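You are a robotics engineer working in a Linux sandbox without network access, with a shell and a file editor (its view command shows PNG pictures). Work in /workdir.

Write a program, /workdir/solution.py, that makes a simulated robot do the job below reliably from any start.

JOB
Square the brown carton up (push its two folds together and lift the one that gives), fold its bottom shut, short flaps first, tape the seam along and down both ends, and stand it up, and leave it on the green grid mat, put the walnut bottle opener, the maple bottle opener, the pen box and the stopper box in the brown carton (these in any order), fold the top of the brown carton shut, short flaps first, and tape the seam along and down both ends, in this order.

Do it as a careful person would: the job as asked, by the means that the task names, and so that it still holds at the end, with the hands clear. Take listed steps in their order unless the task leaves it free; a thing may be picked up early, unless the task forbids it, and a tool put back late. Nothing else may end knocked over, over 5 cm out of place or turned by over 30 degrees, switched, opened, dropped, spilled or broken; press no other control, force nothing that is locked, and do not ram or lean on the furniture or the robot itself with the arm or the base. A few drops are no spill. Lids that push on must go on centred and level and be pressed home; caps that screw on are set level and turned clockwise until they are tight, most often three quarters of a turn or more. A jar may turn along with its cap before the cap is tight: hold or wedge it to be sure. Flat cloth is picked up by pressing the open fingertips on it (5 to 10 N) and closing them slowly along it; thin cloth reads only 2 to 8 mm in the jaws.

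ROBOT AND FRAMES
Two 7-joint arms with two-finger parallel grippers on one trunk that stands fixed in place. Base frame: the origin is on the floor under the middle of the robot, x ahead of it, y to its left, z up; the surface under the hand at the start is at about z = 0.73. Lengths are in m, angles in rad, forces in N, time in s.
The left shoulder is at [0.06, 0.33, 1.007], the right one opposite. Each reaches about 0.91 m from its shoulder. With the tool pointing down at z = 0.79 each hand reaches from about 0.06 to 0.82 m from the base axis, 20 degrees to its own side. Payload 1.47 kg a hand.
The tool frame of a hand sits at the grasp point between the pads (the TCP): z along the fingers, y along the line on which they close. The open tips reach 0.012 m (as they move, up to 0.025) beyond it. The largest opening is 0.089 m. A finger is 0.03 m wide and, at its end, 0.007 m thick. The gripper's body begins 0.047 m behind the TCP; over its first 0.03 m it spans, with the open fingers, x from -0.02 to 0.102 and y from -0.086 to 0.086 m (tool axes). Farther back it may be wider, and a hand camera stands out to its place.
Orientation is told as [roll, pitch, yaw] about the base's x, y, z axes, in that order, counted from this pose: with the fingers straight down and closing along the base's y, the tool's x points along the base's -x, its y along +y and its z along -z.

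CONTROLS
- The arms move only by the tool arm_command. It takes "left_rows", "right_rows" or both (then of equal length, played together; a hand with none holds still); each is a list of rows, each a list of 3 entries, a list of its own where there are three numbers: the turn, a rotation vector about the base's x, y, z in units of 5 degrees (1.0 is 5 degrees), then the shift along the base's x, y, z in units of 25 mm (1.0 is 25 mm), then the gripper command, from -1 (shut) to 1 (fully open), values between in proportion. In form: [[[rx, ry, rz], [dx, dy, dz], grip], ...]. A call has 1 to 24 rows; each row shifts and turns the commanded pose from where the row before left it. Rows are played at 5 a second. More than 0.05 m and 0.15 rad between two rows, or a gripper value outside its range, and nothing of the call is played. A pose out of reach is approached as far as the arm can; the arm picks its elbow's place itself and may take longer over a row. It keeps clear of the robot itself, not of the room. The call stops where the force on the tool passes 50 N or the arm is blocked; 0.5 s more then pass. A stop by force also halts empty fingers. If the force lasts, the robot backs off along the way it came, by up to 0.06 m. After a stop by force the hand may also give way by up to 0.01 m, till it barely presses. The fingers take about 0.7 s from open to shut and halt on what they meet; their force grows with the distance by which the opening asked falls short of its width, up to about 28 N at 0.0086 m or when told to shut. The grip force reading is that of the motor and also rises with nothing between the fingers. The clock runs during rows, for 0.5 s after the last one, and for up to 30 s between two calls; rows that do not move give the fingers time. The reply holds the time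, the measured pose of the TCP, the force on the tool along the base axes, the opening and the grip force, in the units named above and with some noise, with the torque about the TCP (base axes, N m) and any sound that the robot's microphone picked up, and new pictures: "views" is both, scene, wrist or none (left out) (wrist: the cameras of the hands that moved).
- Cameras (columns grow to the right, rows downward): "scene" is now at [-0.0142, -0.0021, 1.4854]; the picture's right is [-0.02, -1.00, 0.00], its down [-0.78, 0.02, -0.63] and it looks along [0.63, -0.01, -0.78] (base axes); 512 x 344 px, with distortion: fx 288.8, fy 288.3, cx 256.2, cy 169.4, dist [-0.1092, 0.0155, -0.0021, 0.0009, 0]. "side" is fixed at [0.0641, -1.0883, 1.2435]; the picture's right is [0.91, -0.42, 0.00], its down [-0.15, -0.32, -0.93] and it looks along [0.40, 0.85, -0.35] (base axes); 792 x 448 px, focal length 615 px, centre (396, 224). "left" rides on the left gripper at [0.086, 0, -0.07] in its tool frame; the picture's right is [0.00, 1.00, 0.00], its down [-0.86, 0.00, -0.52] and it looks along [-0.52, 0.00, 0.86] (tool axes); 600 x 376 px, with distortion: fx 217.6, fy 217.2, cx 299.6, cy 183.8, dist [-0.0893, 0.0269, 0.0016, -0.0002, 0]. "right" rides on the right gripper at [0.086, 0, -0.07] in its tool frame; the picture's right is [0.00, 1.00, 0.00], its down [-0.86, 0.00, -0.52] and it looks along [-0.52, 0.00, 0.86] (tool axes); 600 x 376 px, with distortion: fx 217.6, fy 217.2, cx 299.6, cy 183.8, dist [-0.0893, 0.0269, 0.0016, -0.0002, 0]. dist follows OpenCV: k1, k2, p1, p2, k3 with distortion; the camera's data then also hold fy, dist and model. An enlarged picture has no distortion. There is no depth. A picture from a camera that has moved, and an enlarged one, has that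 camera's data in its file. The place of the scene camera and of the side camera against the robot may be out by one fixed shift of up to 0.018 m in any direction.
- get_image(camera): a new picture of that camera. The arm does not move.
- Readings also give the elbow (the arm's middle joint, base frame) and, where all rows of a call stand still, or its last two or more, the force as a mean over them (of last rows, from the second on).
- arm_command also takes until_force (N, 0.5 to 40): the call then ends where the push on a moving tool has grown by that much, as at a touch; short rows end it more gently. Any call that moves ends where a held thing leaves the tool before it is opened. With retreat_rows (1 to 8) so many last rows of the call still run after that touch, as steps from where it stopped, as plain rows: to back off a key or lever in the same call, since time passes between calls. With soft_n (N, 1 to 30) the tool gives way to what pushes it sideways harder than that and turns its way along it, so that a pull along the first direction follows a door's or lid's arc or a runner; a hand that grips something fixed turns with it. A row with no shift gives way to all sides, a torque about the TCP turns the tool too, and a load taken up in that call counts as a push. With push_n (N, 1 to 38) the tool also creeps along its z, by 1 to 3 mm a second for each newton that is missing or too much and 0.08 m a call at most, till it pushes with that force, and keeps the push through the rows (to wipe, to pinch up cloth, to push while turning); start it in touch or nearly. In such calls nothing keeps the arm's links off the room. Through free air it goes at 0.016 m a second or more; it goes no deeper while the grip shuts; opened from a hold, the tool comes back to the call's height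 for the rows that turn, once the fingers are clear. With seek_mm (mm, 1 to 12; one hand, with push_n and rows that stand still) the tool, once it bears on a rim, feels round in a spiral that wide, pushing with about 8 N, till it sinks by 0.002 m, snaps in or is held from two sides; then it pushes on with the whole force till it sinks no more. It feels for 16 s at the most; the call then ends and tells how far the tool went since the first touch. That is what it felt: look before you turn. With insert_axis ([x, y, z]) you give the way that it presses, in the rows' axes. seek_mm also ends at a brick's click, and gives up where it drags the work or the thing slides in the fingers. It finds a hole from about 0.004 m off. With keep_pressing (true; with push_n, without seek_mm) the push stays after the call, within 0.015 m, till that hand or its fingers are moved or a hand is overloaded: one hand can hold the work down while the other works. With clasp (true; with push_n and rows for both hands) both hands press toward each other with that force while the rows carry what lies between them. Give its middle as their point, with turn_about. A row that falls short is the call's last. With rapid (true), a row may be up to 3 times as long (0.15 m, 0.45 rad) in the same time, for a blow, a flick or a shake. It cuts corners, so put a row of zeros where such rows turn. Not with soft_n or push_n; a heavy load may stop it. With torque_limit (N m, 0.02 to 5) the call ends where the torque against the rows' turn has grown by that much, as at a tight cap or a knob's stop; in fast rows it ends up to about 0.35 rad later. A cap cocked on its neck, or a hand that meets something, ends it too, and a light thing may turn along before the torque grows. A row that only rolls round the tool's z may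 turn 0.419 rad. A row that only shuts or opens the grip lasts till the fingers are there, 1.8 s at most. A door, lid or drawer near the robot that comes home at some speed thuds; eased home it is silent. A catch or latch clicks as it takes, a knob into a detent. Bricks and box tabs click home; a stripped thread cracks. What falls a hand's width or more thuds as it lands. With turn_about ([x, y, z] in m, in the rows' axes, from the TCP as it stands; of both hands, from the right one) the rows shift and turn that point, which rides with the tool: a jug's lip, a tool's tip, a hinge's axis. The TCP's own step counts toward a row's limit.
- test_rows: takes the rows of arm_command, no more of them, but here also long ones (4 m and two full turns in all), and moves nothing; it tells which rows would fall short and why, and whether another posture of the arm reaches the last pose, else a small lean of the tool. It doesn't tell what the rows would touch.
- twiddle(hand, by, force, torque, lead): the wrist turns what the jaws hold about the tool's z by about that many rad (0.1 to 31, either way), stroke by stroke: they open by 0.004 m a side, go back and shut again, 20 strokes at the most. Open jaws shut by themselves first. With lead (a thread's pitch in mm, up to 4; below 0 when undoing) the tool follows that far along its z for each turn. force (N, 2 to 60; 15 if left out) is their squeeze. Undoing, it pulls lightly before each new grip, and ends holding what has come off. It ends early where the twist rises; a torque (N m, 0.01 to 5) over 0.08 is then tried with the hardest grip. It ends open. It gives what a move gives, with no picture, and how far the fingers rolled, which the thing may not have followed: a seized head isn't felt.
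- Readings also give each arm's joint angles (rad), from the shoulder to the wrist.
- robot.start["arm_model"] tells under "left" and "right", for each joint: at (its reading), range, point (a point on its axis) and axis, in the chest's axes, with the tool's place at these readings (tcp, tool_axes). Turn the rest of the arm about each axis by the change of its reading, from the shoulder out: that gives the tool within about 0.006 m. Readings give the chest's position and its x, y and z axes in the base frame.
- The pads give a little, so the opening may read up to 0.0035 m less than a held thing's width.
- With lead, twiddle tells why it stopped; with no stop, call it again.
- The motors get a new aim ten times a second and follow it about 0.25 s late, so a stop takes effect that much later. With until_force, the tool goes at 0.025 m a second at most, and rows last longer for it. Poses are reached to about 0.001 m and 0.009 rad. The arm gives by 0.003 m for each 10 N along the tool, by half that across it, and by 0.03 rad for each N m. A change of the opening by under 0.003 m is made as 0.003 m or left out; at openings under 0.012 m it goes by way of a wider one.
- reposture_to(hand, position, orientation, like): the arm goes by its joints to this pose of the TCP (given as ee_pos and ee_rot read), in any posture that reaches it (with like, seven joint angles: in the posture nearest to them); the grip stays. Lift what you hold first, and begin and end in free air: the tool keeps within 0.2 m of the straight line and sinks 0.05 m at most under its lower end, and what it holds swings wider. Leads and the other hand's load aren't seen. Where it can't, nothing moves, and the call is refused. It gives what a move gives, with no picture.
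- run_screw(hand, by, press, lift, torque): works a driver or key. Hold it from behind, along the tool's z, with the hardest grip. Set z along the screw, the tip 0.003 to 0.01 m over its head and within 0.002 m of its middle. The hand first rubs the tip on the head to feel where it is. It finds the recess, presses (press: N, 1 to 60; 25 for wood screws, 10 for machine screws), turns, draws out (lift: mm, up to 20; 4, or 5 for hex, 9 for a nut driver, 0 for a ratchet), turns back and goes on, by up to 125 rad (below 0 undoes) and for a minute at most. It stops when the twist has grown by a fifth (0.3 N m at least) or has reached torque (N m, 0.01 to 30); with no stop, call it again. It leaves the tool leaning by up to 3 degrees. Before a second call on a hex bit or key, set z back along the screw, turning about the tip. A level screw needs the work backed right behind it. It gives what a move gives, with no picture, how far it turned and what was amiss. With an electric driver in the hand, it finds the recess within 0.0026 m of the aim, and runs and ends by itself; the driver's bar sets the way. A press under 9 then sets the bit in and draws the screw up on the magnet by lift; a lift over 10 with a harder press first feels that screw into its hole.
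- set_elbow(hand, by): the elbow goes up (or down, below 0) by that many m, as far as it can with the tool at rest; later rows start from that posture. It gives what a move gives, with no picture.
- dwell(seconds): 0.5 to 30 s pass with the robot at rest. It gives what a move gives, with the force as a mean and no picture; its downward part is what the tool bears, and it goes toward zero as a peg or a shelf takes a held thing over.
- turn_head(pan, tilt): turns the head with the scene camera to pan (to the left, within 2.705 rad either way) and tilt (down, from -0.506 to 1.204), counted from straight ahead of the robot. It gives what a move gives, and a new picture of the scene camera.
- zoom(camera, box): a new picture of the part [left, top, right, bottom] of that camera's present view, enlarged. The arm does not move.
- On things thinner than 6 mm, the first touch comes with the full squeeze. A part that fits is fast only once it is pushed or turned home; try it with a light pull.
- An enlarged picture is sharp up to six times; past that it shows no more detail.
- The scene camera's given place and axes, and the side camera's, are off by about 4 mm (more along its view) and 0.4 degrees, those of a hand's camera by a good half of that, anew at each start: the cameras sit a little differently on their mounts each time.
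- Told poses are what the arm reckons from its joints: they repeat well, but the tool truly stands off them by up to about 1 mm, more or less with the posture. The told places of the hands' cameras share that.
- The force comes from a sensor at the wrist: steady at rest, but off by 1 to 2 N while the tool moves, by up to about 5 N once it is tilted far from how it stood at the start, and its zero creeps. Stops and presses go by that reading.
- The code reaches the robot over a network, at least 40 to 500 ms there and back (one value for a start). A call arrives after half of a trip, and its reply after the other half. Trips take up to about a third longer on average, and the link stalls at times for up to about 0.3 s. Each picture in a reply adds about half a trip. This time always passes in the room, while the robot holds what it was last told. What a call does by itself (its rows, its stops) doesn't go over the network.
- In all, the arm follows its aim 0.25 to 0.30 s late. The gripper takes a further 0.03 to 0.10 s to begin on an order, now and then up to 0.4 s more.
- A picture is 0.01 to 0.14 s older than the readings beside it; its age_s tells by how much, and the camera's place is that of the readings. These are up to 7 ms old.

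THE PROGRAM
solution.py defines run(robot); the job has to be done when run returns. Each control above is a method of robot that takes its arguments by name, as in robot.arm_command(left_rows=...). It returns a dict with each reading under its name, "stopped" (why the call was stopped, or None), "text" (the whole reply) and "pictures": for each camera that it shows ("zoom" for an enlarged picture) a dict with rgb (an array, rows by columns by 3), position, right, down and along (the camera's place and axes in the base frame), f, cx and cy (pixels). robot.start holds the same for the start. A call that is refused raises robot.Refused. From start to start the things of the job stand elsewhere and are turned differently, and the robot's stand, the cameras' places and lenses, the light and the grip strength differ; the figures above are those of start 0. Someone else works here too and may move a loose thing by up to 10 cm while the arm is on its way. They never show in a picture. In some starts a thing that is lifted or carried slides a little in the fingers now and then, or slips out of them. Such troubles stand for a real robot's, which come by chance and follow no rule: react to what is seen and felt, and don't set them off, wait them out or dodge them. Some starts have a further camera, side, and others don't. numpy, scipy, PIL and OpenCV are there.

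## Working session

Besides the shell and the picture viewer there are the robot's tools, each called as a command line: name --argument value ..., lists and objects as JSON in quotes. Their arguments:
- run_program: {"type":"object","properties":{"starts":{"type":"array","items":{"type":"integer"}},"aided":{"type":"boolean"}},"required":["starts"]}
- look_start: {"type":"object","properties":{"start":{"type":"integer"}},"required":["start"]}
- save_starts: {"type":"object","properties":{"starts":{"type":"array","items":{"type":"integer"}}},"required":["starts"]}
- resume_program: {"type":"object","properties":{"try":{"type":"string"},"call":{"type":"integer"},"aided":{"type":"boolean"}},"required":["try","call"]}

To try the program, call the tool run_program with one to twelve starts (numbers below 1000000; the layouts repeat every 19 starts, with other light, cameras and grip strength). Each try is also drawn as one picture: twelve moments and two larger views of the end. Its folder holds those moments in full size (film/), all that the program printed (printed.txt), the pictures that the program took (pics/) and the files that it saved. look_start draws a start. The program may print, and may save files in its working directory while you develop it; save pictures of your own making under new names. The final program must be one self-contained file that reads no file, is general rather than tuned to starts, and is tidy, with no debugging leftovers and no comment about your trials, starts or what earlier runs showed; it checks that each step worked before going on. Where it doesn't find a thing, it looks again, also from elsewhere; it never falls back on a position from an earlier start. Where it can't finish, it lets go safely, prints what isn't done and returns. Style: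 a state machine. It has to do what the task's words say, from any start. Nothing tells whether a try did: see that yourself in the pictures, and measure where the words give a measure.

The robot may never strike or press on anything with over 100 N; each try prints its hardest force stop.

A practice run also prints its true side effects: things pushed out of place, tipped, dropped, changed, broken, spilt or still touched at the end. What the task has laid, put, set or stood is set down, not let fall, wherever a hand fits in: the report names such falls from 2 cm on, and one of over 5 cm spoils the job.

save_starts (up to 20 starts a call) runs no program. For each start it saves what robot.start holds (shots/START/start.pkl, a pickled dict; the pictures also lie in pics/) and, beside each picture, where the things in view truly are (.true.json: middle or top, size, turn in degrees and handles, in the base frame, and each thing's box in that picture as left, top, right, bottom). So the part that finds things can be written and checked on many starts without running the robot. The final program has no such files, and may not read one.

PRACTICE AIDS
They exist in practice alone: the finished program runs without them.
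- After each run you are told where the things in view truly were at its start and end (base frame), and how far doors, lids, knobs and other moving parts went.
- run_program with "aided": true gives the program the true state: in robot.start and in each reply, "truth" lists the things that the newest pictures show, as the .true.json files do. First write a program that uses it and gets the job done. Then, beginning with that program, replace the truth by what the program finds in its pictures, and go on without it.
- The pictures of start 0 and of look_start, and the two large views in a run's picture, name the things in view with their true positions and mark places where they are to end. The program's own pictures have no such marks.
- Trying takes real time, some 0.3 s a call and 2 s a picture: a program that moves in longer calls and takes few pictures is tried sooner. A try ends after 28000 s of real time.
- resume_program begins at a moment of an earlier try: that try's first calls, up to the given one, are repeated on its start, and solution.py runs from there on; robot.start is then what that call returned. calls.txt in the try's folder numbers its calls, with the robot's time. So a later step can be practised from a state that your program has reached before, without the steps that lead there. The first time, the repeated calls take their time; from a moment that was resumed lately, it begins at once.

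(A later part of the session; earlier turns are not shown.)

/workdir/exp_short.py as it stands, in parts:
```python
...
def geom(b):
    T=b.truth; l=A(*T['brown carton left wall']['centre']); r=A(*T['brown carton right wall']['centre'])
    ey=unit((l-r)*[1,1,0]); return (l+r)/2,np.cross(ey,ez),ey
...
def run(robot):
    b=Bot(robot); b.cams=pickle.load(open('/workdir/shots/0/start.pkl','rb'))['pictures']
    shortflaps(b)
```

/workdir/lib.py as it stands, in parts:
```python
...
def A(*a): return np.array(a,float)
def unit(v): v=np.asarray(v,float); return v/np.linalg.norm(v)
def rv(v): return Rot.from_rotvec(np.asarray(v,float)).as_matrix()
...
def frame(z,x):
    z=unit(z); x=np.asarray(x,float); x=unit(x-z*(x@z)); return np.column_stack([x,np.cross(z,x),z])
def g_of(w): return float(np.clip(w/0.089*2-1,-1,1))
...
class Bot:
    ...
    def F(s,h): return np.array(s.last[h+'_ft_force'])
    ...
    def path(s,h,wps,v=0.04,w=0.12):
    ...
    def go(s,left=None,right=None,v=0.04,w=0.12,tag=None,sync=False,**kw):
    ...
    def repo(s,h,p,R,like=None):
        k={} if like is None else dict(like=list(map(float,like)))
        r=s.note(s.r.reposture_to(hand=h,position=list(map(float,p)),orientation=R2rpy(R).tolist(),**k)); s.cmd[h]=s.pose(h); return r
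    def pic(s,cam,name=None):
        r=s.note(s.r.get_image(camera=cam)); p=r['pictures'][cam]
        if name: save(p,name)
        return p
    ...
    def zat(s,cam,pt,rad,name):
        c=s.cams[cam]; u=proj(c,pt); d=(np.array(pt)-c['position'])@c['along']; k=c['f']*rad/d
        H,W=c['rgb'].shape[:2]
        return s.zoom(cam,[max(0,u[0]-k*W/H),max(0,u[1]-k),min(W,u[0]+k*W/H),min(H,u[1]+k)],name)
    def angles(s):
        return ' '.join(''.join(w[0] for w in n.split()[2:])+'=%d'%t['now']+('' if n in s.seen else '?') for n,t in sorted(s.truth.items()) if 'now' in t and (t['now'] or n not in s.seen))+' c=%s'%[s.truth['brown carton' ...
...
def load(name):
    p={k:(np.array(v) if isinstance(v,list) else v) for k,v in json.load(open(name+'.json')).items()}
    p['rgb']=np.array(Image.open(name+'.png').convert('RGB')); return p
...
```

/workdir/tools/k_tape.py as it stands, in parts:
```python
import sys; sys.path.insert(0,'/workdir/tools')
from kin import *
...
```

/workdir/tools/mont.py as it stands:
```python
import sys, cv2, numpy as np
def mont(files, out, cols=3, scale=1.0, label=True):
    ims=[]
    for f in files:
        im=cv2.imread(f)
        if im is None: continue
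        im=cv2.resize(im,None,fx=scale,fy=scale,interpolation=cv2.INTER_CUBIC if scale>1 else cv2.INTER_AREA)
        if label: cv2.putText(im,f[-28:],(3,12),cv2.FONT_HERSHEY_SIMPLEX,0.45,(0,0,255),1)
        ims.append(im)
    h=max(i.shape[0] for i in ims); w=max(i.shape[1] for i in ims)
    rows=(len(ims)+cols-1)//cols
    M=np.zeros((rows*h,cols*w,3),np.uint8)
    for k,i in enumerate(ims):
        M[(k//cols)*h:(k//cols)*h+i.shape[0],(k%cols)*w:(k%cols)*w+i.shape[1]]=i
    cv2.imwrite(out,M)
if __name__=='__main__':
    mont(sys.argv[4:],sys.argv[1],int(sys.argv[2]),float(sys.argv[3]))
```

View /tmp/m.png

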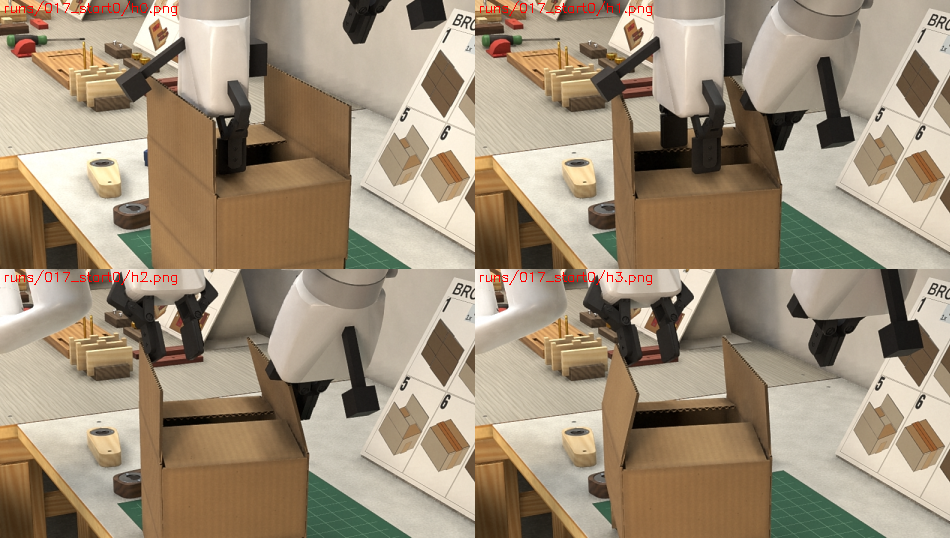

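```bash
cd /workdir
cat > solution.py <<'EOF'
import sys; sys.path.insert(0,'/workdir')
from lib import *
import pickle
ez=A(0,0,1)
def geom(b):
    T=b.truth; l=A(*T['brown carton left wall']['centre']); r=A(*T['brown carton right wall']['centre'])
    ey=unit((l-r)*[1,1,0]); return (l+r)/2,np.cross(ey,ez),ey
def flaps(b):
    c,ex,ey=geom(b); top=c+0.048*ez; print(c,ex)
    hold=[(None,None,None,3)]
    rep=lambda t:print(t,np.round(b.F('left'),1),np.round(b.F('right'),1),b.angles())
    look=lambda n:b.zat('side',c+0.07*ez,0.15,n)
    def sh(s,ph,dr=0,dn=0):
        R=rv(-s*ex*20*D)@frame(-ez,s*ey); inw=-s*ey
        a=np.sin(ph*D)*inw+np.cos(ph*D)*ez; n=-np.cos(ph*D)*inw+np.sin(ph*D)*ez
        k=c+0.044*ez-0.1118*inw+(0.055+dr)*a+(0.002+dn)*n+0.025*ex
        k=k+n*max(0,0.03*np.sin((ph-70)*D))
        return k-R@A(-0.015,0,0.025),R,-1
    for h,s in(('left',1),('right',-1)):
        p,R,_=sh(s,0,0.08,0.015); b.repo(h,p,R)
    b.go(left=[sh(1,0,0.08,0.015),sh(1,0,0,0.015)],right=[sh(-1,0,0.08,0.015),sh(-1,0,0,0.015)],v=0.02)
    for a0,a1 in((0,45),(45,95)):
        b.go(left=[sh(1,a) for a in np.linspace(a0,a1,10)]+hold,right=[sh(-1,a) for a in np.linspace(a0,a1,10)]+hold); rep(a1)
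    b.go(left=[sh(1,a) for a in(80,65,50,35)]+[(sh(1,35)[0]+0.1*ez,)]); rep('Loff')
    RS=frame(-ez,-ex)
    def st(ph):
        k=c+0.044*ez-0.04*ex+0.1118*ey+0.0673*(-np.sin(ph*D)*ey+np.cos(ph*D)*ez)+0.002*(np.cos(ph*D)*ey+np.sin(ph*D)*ez)
        return k-0.0445*ey+0.012*ez,RS,1
    b.repo('left',st(25)[0]+0.07*ez,RS)
    b.go(left=[(st(25)[0]+0.07*ez,RS,1,3),st(25)],v=0.02)
    b.go(left=[st(a) for a in range(30,96,5)]+hold); rep('straddle'); look('h0')
    def hand(s,ph,dr=0,dn=0):
        lean=30; w=0.04 if s>0 else 0
        R=rv(-s*ex*lean*D)@frame(-ez,s*ey); inw=s*ex
        a=np.sin(ph*D)*inw+np.cos(ph*D)*ez; n=-np.cos(ph*D)*inw+np.sin(ph*D)*ez
        k=top-0.077*inw+((0.056 if s>0 else 0.05)+0.01*max(0,1-ph/50)+dr)*a+(0.002+dn)*n+(0.065 if s>0 else -0.07)*ey
        return k+(0.02 if s>0 else -0.007)*inw-R@A(0.015,0,0.0245),R,g_of(w)
    p=b.cmd['right'][0]
    b.go(right=[(p+0.02*ez-0.02*ey,),(p+0.12*ez-0.05*ey,),hand(-1,0,0.05,0.015),hand(-1,0,0,0.015)],v=0.02); rep('Rout')
    def arc(s,a0,a1):
        b.go(**{'left' if s>0 else 'right':[hand(s,a) for a in np.linspace(a0,a1,7)]+hold}); rep(a1)
    arc(-1,0,30); arc(-1,30,60); arc(-1,60,88); look('h1')
    b.go(right=[hand(-1,90,0,-0.001)]+hold); rep('press')
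    ps=b.cmd['left'][0]
    b.go(left=[(ps+0.12*ez,),(ps+0.12*ez+0.08*ey,None,g_of(0.04))],v=0.02); rep('off')
    b.go(left=[hand(1,0,0.06,0.015)]); b.go(left=[hand(1,0,0,0.015)],v=0.02)
    arc(1,0,30); arc(1,30,60); arc(1,60,90); look('h2')
    for dn in(0.002,):
        b.go(left=[hand(1,90,0,-dn)]+hold); rep(dn)
    b.go(right=[hand(-1,88,0,0.03),(hand(-1,88,0,0.1)[0]-0.1*ey,)],v=0.02); rep('alone')
    look('h3')
def run(robot):
    b=Bot(robot); b.cams=pickle.load(open('/workdir/shots/0/start.pkl','rb'))['pictures']
    flaps(b)
EOF
```

```text
(no output)
```

resume_program --try "014_start0" --call 57 --aided true

```text
start 0: the program ran to its end; ended at 210 s after 26 calls; force stops 0; side effects: none; picture: runs/018_start0/film.png
truly, at the start (base frame, m): brown carton middle [0.532, -0.108, 0.732], turned -69.0 degrees; green grid mat top [0.588, -0.16, 0.73], turned -90.0 degrees; walnut bottle opener middle [0.511, 0.105, 0.741], turned 102.0 degrees; brown carton inside top [0.493, -0.123, 0.808], turned -69.0 degrees; maple bottle opener middle [0.489, 0.262, 0.741], turned -11.0 degrees; pen box middle [0.639, 0.276, 0.743], turned 44.0 degrees; stopper box middle [0.688, 0.111, 0.749], turned 45.0 degrees; brown carton back bottom flap middle [0.506, -0.279, 0.741], turned to 0.0 degrees (shut 90.0, open 0.0); brown carton right bottom flap middle [0.522, -0.31, 0.734], turned to -0.0 degrees (shut 90.0, open 0.0); brown carton back wall middle [0.586, -0.247, 0.741], turned to 178.0 degrees (shut 90.0, open 0.0); brown carton front bottom flap middle [0.452, -0.139, 0.732], turned to 0.0 degrees (shut 90.0, open 0.0); brown carton left bottom flap middle [0.443, -0.105, 0.738], turned to 0.0 degrees (shut 90.0, open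 0.0); brown carton right wall middle [0.599, -0.28, 0.734], turned to 2.0 degrees (shut 90.0, open 0.0); brown carton left wall middle [0.52, -0.075, 0.738], turned to 2.0 degrees (shut 90.0, open 0.0); brown carton back top flap middle [0.667, -0.216, 0.741], turned to 0.0 degrees (shut 90.0, open 0.0); brown carton right top flap middle [0.676, -0.25, 0.734], turned to -0.0 degrees (shut 90.0, open 0.0)
truly, at the end (base frame, m): brown carton middle [0.435, -0.154, 0.854], turned -95.0 degrees; walnut bottle opener middle [0.511, 0.105, 0.741], turned 102.0 degrees; brown carton inside top [0.511, -0.161, 0.896], turned -95.0 degrees; maple bottle opener middle [0.489, 0.262, 0.741], turned -11.0 degrees; pen box middle [0.639, 0.276, 0.743], turned 44.0 degrees; stopper box middle [0.688, 0.111, 0.749], turned 45.0 degrees; brown carton front bottom flap middle [0.435, -0.154, 0.94], turned to -0.2 degrees (shut 90.0, open 0.0); brown carton left bottom flap middle [0.519, -0.086, 0.9], turned to 87.5 degrees (shut 90.0, open 0.0); brown carton back bottom flap middle [0.56, -0.163, 0.928], turned to 47.2 degrees (shut 90.0, open 0.0); brown carton left wall middle [0.522, -0.048, 0.854], turned to 90.8 degrees (shut 90.0, open 0.0); brown carton right bottom flap middle [0.504, -0.233, 0.901], turned to 85.9 degrees (shut 90.0, open 0.0); brown carton right wall middle [0.502, -0.271, 0.854], turned to 90.8 degrees (shut 90.0, open 0.0); brown carton back wall middle [0.588, -0.165, 0.854], turned to 89.2 degrees (shut 90.0, open 0.0); brown carton front top flap middle [0.436, -0.154, 0.768], turned to 1.8 degrees (shut 90.0, open 0.0); brown carton left top flap middle [0.522, -0.047, 0.772], turned to -1.3 degrees (shut 90.0, open 0.0); brown carton back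 top flap middle [0.588, -0.165, 0.768], turned to 0.8 degrees (shut 90.0, open 0.0)
truly, parts that move: brown carton back bottom flap turns from 90 (shut) to 0 (open) degrees: 0 at the start, 0 to 86.4 on the way, 47.2 at the end; brown carton right bottom flap turns from 90 (shut) to 0 (open) degrees: -0 at the start, -0.2 to 92.8 on the way, 85.9 at the end; brown carton back wall turns from 90 (shut) to 0 (open) degrees: 178 at the start, 87.1 to 178 on the way, 89.2 at the end; brown carton front bottom flap turns from 90 (shut) to 0 (open) degrees: 0 at the start, -0.2 to 0 on the way, -0.2 at the end; brown carton left bottom flap turns from 90 (shut) to 0 (open) degrees: 0 at the start, 0 to 93.1 on the way, 87.5 at the end; brown carton right wall turns from 90 (shut) to 0 (open) degrees: 2 at the start, 2 to 92.9 on the way, 90.8 at the end; brown carton left wall turns from 90 (shut) to 0 (open) degrees: 2 at the start, 2 to 92.9 on the way, 90.8 at the end; brown carton back top flap turns from 90 (shut) to 0 (open) degrees: 0 at the start, -0.8 to 5.7 on the way, 0.8 at the end
[ 0.516  -0.1615  0.854 ] [ 0.9986 -0.0537  0.    ]
45 [1.3 4.2 2.5] [ 0.4 -3.   2.6] bbf=1 bw=89 fbf=0 lbf=41 ltf=-1 lw=90 rbf=41 rtf=0 rw=90 c=[[0.441, -0.158, 0.854], -93.0, 90]
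   off left [0.0084 0.0064 0.0172]
   off right [ 0.0069 -0.008   0.0173]
95 [ 0.1 12.2 18.6] [  0.6 -11.   20.1] bbf=4 btf=5 bw=89 fbf=0 lbf=62 ltf=-1 lw=90 rbf=61 rtf=0 rw=90 c=[[0.449, -0.158, 0.854], -93.0, 90]
Loff [0.2 0.1 0. ] [ 0.1 -1.5  6. ] bbf=0 btf=1 bw=89 fbf=0 ftf=2 lbf=34 ltf=-1? lw=90 rbf=83 rtf=0 rw=90 c=[[0.443, -0.157, 0.854], -94.0, 90]
straddle [0.8 0.9 4.6] [0.5 1.7 1.6] bbf=1 btf=1? bw=89 fbf=0 ftf=1 lbf=92 ltf=-1 lw=91 rbf=92 rtf=0 rw=91 c=[[0.443, -0.156, 0.854], -94.0, 90]
Rout [0.7 1.1 4.2] [0.2 1.  0.2] bbf=1 btf=1? bw=89 fbf=0 ftf=2 lbf=92 ltf=-1 lw=91 rbf=92 rtf=0 rw=91 c=[[0.443, -0.156, 0.854], -94.0, 90]
30 [-2.1  1.1  4.1] [3.8 0.8 4.9] bbf=25 btf=1? bw=89 fbf=0 ftf=4 lbf=93 ltf=-1 lw=90 rbf=92 rtf=0 rw=90 c=[[0.44, -0.156, 0.854], -94.0, 90]
60 [-1.3  0.8  4. ] [ 1.8 -0.2  7.1] bbf=50 btf=1? bw=89 fbf=0 ftf=4 lbf=93 ltf=-1 lw=90 rbf=92 rtf=0 rw=90 c=[[0.44, -0.156, 0.854], -94.0, 90]
88 [1.1 0.3 4. ] [-0.5  0.5  5.7] bbf=81 btf=1 bw=89 fbf=0 ftf=3 lbf=92 ltf=-1? lw=90 rbf=92 rtf=0 rw=90 c=[[0.442, -0.156, 0.854], -94.0, 90]
press [1.2 0.2 3.9] [-1.1  0.4  5.6] bbf=85 btf=1 bw=89 fbf=0 ftf=2 lbf=92 ltf=-1? lw=90 rbf=92 rtf=0 rw=90 c=[[0.442, -0.156, 0.854], -94.0, 90]
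off [0.1 0.4 0. ] [0.2 0.1 4.5] bbf=86 btf=2 bw=89 fbf=0 ftf=2 lbf=89 ltf=-1? lw=90 rbf=89 rtf=0 rw=90 c=[[0.442, -0.156, 0.854], -94.0, 90]
   off left [-0.0416  0.0042  0.0097]
30 [0.3 0.1 0.1] [0.1 0.  4.6] bbf=86 btf=2 bw=89 fbf=0 ftf=2 lbf=89 ltf=-1? lw=90 rbf=89 rtf=0 rw=90 c=[[0.442, -0.156, 0.854], -94.0, 90]
   off left [-0.0606  0.0055  0.0332]
60 [0.1 0.1 0. ] [0.4 0.5 4.5] bbf=86 btf=2 bw=89 fbf=0 ftf=2 lbf=89 ltf=-1? lw=90 rbf=89 rtf=0 rw=90 c=[[0.442, -0.156, 0.854], -94.0, 90]
   off left [-0.0645  0.0071  0.0489]
90 [ 0.7 -0.3  0.3] [0.3 0.1 4.7] bbf=86 btf=2 bw=89 fbf=0 ftf=2 lbf=89 ltf=-1? lw=90 rbf=89 rtf=0 rw=90 c=[[0.442, -0.156, 0.854], -94.0, 90]
   off left [-0.0647  0.0068  0.049 ]
0.002 [ 0.3  0.1 -0.1] [0.7 0.4 4.8] bbf=86 btf=2 bw=89 fbf=0 ftf=2 lbf=89 ltf=-1? lw=90 rbf=89 rtf=0 rw=90 c=[[0.442, -0.156, 0.854], -94.0, 90]
alone [ 0.4  0.2 -0.1] [ 0.4  1.1 -0.4] bbf=47 btf=0 bw=89 fbf=0 ftf=1 lbf=87 ltf=-1 lw=90 rbf=85 rtf=0? rw=90 c=[[0.435, -0.154, 0.854], -95.0, 90]
```

```bash
cd /workdir && r=$(ls -d runs/* | tail -1) && python3 tools/mont.py /tmp/m.png 2 0.6 $r/h{0,1,2,3}.png
```

```text
(no output)
```

View /tmp/m.png

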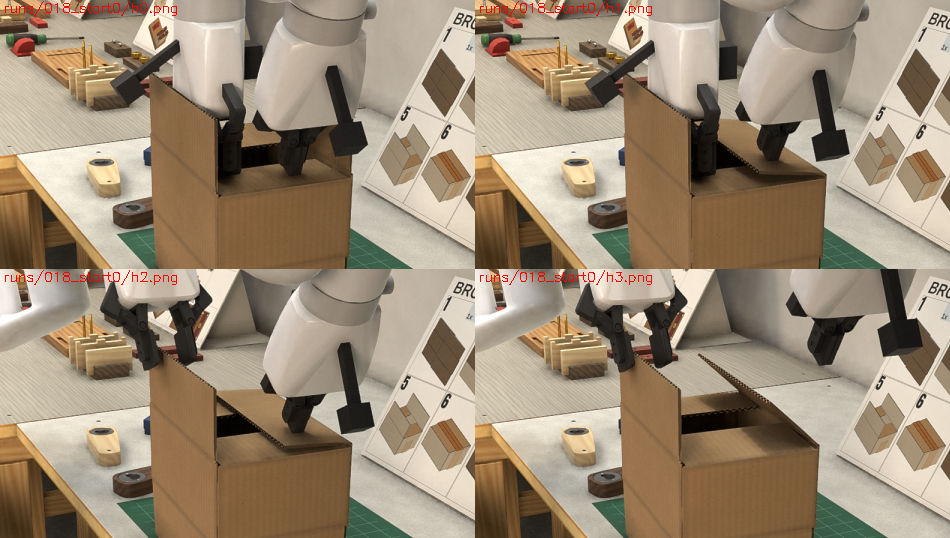

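```bash
cd /workdir
python3 - <<'EOF'
s=open('/workdir/solution.py').read()
a=s.index("    def sh(s"); e=s.index("    def hand(s,ph")
s=s[:a]+'''    def sh(s,u,v):
        R=rv(-s*ex*15*D)@frame(-ez,s*ey)
        return c+0.044*ez+s*(0.112-u)*ey+v*ez-0.025*R[:,2],R,-1
    for h,s in(('left',1),('right',-1)):
        p,R,_=sh(s,-0.04,0.13); b.repo(h,p,R)
    def both(pts,**k):
        b.go(left=[sh(1,*p) for p in pts],right=[sh(-1,*p) for p in pts],**k); rep(np.round(pts[-1],3))
    both([(-0.035,0.1),(-0.03,0.05)],v=0.02)
    ar=lambda a:(0.052*np.sin(a*D)-0.016,0.052*np.cos(a*D)-0.002)
    both([ar(a) for a in range(0,76,5)]+[(0.045,0.006),(0.05,0),(0.05,-0.01),(0.05,-0.02)],v=0.005)
    both([(0.05,0.04),(0.02,0.07),(-0.06,0.16)],v=0.015)
    RS=frame(-ez,-ex); ps=c+0.044*ez-0.04*ex+0.014*ez
    b.go(right=[(b.cmd['right'][0]-0.06*ey,)])
    b.repo('left',ps+0.15*ez,RS)
    b.go(left=[(ps+0.15*ez,RS,1,3),(ps+0.04*ez,)],v=0.02)
    b.go(left=[(ps-0.018*ez,)]+hold,v=0.005); rep('straddle'); look('h0')
'''+s[e:]
s=s.replace("lean=30; w=0.04 if s>0 else 0\n        R=rv(-s*ex*lean*D)@frame(-ez,s*ey)","lean=40 if s>0 else 30; w=0.04 if s>0 else 0\n        R=rv(-s*ex*lean*D)@frame(-ez,-ey)").replace("R@A(0.015,0,0.0245)","R@A(-s*0.015,0,0.0245)")
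s=s.replace("b.go(right=[(p+0.02*ez-0.02*ey,),(p+0.12*ez-0.05*ey,),hand","b.go(right=[hand")
open('/workdir/solution.py','w').write(s)
EOF
```

```text
(no output)
```

resume_program --try "014_start0" --call 57 --aided true

```text
start 0: the program ran to its end; ended at 217 s after 27 calls; force stops 0; side effects: carton back bottom is still touched; picture: runs/019_start0/film.png
truly, at the start (base frame, m): brown carton middle [0.532, -0.108, 0.732], turned -69.0 degrees; green grid mat top [0.588, -0.16, 0.73], turned -90.0 degrees; walnut bottle opener middle [0.511, 0.105, 0.741], turned 102.0 degrees; brown carton inside top [0.493, -0.123, 0.808], turned -69.0 degrees; maple bottle opener middle [0.489, 0.262, 0.741], turned -11.0 degrees; pen box middle [0.639, 0.276, 0.743], turned 44.0 degrees; stopper box middle [0.688, 0.111, 0.749], turned 45.0 degrees; brown carton back bottom flap middle [0.506, -0.279, 0.741], turned to 0.0 degrees (shut 90.0, open 0.0); brown carton right bottom flap middle [0.522, -0.31, 0.734], turned to -0.0 degrees (shut 90.0, open 0.0); brown carton back wall middle [0.586, -0.247, 0.741], turned to 178.0 degrees (shut 90.0, open 0.0); brown carton front bottom flap middle [0.452, -0.139, 0.732], turned to 0.0 degrees (shut 90.0, open 0.0); brown carton left bottom flap middle [0.443, -0.105, 0.738], turned to 0.0 degrees (shut 90.0, open 0.0); brown carton right wall middle [0.599, -0.28, 0.734], turned to 2.0 degrees (shut 90.0, open 0.0); brown carton left wall middle [0.52, -0.075, 0.738], turned to 2.0 degrees (shut 90.0, open 0.0); brown carton back top flap middle [0.667, -0.216, 0.741], turned to 0.0 degrees (shut 90.0, open 0.0); brown carton right top flap middle [0.676, -0.25, 0.734], turned to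 -0.0 degrees (shut 90.0, open 0.0)
truly, at the end (base frame, m): brown carton middle [0.417, -0.125, 0.854], turned -111.0 degrees; green grid mat top [0.588, -0.16, 0.73], turned -90.0 degrees; walnut bottle opener middle [0.511, 0.105, 0.741], turned 102.0 degrees; brown carton inside top [0.488, -0.153, 0.896], turned -111.0 degrees; maple bottle opener middle [0.489, 0.262, 0.741], turned -11.0 degrees; pen box middle [0.639, 0.276, 0.743], turned 44.0 degrees; stopper box middle [0.688, 0.111, 0.749], turned 45.0 degrees; brown carton left bottom flap middle [0.518, -0.082, 0.899], turned to 88.1 degrees (shut 90.0, open 0.0); brown carton back bottom flap middle [0.552, -0.17, 0.939], turned to 16.7 degrees (shut 90.0, open 0.0); brown carton left wall middle [0.53, -0.045, 0.854], turned to 92.4 degrees (shut 90.0, open 0.0); brown carton front bottom flap middle [0.417, -0.125, 0.94], turned to -0.0 degrees (shut 90.0, open 0.0); brown carton back wall middle [0.562, -0.174, 0.854], turned to 87.6 degrees (shut 90.0, open 0.0); brown carton right bottom flap middle [0.461, -0.22, 0.91], turned to 72.3 degrees (shut 90.0, open 0.0); brown carton left top flap middle [0.53, -0.045, 0.771], turned to -1.3 degrees (shut 90.0, open 0.0); brown carton right wall middle [0.45, -0.254, 0.854], turned to 92.4 degrees (shut 90.0, open 0.0); brown carton back top flap middle [0.56, -0.174, 0.768], turned to 3.3 degrees (shut 90.0, open 0.0)
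truly, parts that move: brown carton back bottom flap turns from 90 (shut) to 0 (open) degrees: 0 at the start, 0 to 18.3 on the way, 16.7 at the end; brown carton right bottom flap turns from 90 (shut) to 0 (open) degrees: -0 at the start, -0.2 to 121.8 on the way, 72.3 at the end; brown carton back wall turns from 90 (shut) to 0 (open) degrees: 178 at the start, 87.1 to 178 on the way, 87.6 at the end; brown carton front bottom flap turns from 90 (shut) to 0 (open) degrees: 0 at the start, -0.2 to 1.1 on the way, -0 at the end; brown carton left bottom flap turns from 90 (shut) to 0 (open) degrees: 0 at the start, 0 to 119.9 on the way, 88.1 at the end; brown carton right wall turns from 90 (shut) to 0 (open) degrees: 2 at the start, 2 to 92.9 on the way, 92.4 at the end; brown carton left wall turns from 90 (shut) to 0 (open) degrees: 2 at the start, 2 to 92.9 on the way, 92.4 at the end; brown carton back top flap turns from 90 (shut) to 0 (open) degrees: 0 at the start, -1.2 to 3.3 on the way, 3.3 at the end
[ 0.516  -0.1615  0.854 ] [ 0.9986 -0.0537  0.    ]
[-0.03  0.05] [0.2 0.4 0. ] [0.3 0.5 0.1] bbf=1 btf=0? bw=87 fbf=0 ftf=0 lbf=0 ltf=-1 lw=92 rbf=0 rtf=0 rw=92 c=[[0.439, -0.161, 0.854], -93.0, 90]
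[ 0.05 -0.02] [ 0.1 -0.3  4.6] [0.7 0.9 4. ] bbf=1 btf=0? bw=89 fbf=0 ftf=0 lbf=119 ltf=-1 lw=90 rbf=121 rtf=0 rw=90 c=[[0.44, -0.157, 0.854], -93.0, 90]
[-0.06  0.16] [-0.1  0.2 -0.2] [ 0.5  0.6 -0.3] bbf=1 btf=0? bw=89 fbf=0 ftf=1 lbf=61 ltf=-1 lw=90 rbf=62 rtf=0 rw=90 c=[[0.439, -0.157, 0.854], -93.0, 90]
straddle [ 0.  -0.2  4.3] [0.  0.5 0. ] bbf=1 btf=0 bw=89 fbf=0 ftf=0 lbf=103 ltf=-1? lw=90 rbf=104 rtf=0 rw=90 c=[[0.439, -0.157, 0.854], -93.0, 90]
Rout [ 0.3 -0.5  3.6] [0.4 0.9 0.3] bbf=1 btf=0 bw=89 fbf=0 ftf=0 lbf=103 ltf=-1? lw=90 rbf=104 rtf=0 rw=90 c=[[0.439, -0.157, 0.854], -93.0, 90]
30 [-1.9  0.5  3.7] [4.2 0.4 4. ] bbf=15 btf=0 bw=87 fbf=0 ftf=3 lbf=104 ltf=-1? lw=92 rbf=104 rtf=0 rw=92 c=[[0.429, -0.156, 0.854], -96.0, 90]
60 [-1.8  1.1  4.3] [ 3.6 -1.2  2.4] bbf=10 btf=0 bw=87 fbf=0 ftf=6 lbf=103 ltf=-1? lw=92 rbf=105 rtf=0 rw=92 c=[[0.409, -0.145, 0.854], -102.0, 90]
   off right [ 0.005  -0.0009  0.0159]
88 [-0.3 -0.6  3.4] [ 1.4 -0.5 26. ] bbf=16 btf=-1 bw=87 fbf=0 ftf=7 lbf=103 ltf=-1? lw=92 rbf=104 rtf=0 rw=92 c=[[0.408, -0.145, 0.853], -103.0, 90]
   off right [ 0.0054 -0.001   0.0185]
press [ 0.2 -1.   3.2] [ 0.4 -0.3 29.4] bbf=16 btf=-1 bw=87 fbf=0 ftf=7 lbf=103 ltf=-1? lw=92 rbf=104 rtf=0 rw=92 c=[[0.408, -0.145, 0.854], -103.0, 90]
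off [0.2 0.5 0.1] [ 1.5 -0.2 28.8] bbf=17 btf=0 bw=87 fbf=0 ftf=5 lbf=87 ltf=-1? lw=92 rbf=73 rtf=0 rw=92 c=[[0.409, -0.144, 0.854], -103.0, 90]
   off left [0.0017 0.0002 0.0078]
30 [0.3 0.1 0.2] [ 1.6  0.1 28.6] bbf=17 btf=0 bw=87 fbf=0 ftf=5? lbf=87 ltf=-1 lw=92 rbf=73 rtf=0 rw=92 c=[[0.409, -0.145, 0.854], -103.0, 90]
60 [ 0.1 -0.1  0.1] [ 1.4  0.1 28.8] bbf=17 btf=0 bw=87 fbf=0 ftf=5? lbf=87 ltf=-1 lw=92 rbf=73 rtf=0 rw=92 c=[[0.409, -0.145, 0.854], -103.0, 90]
   off left [ 0.0013 -0.0014  0.0215]
90 [-11.6   6.3  26.2] [13.9  0.6 23.4] bbf=18 btf=2 bw=87 fbf=0 ftf=5? lbf=87 ltf=-1 lw=92 rbf=73 rtf=0 rw=92 c=[[0.415, -0.144, 0.854], -104.0, 90]
   off left [ 0.0013 -0.0015  0.0232]
0.002 [-11.4   6.5  27.7] [13.6  0.7 23.2] bbf=18 btf=2 bw=87 fbf=0 ftf=5? lbf=88 ltf=-1 lw=92 rbf=73 rtf=0 rw=92 c=[[0.415, -0.144, 0.854], -104.0, 90]
alone [-0.8  1.3 19.3] [ 0.1  1.2 -0.2] bbf=16 btf=3 bw=87 lbf=88 ltf=-1 lw=92 rbf=72 rtf=0? rw=92 c=[[0.417, -0.125, 0.854], -111.0, 90]
```

```bash
cd /workdir && r=$(ls -d runs/* | tail -1) && python3 tools/mont.py /tmp/m.png 2 0.6 $r/h{0,1,2,3}.png
```

```text
(no output)
```

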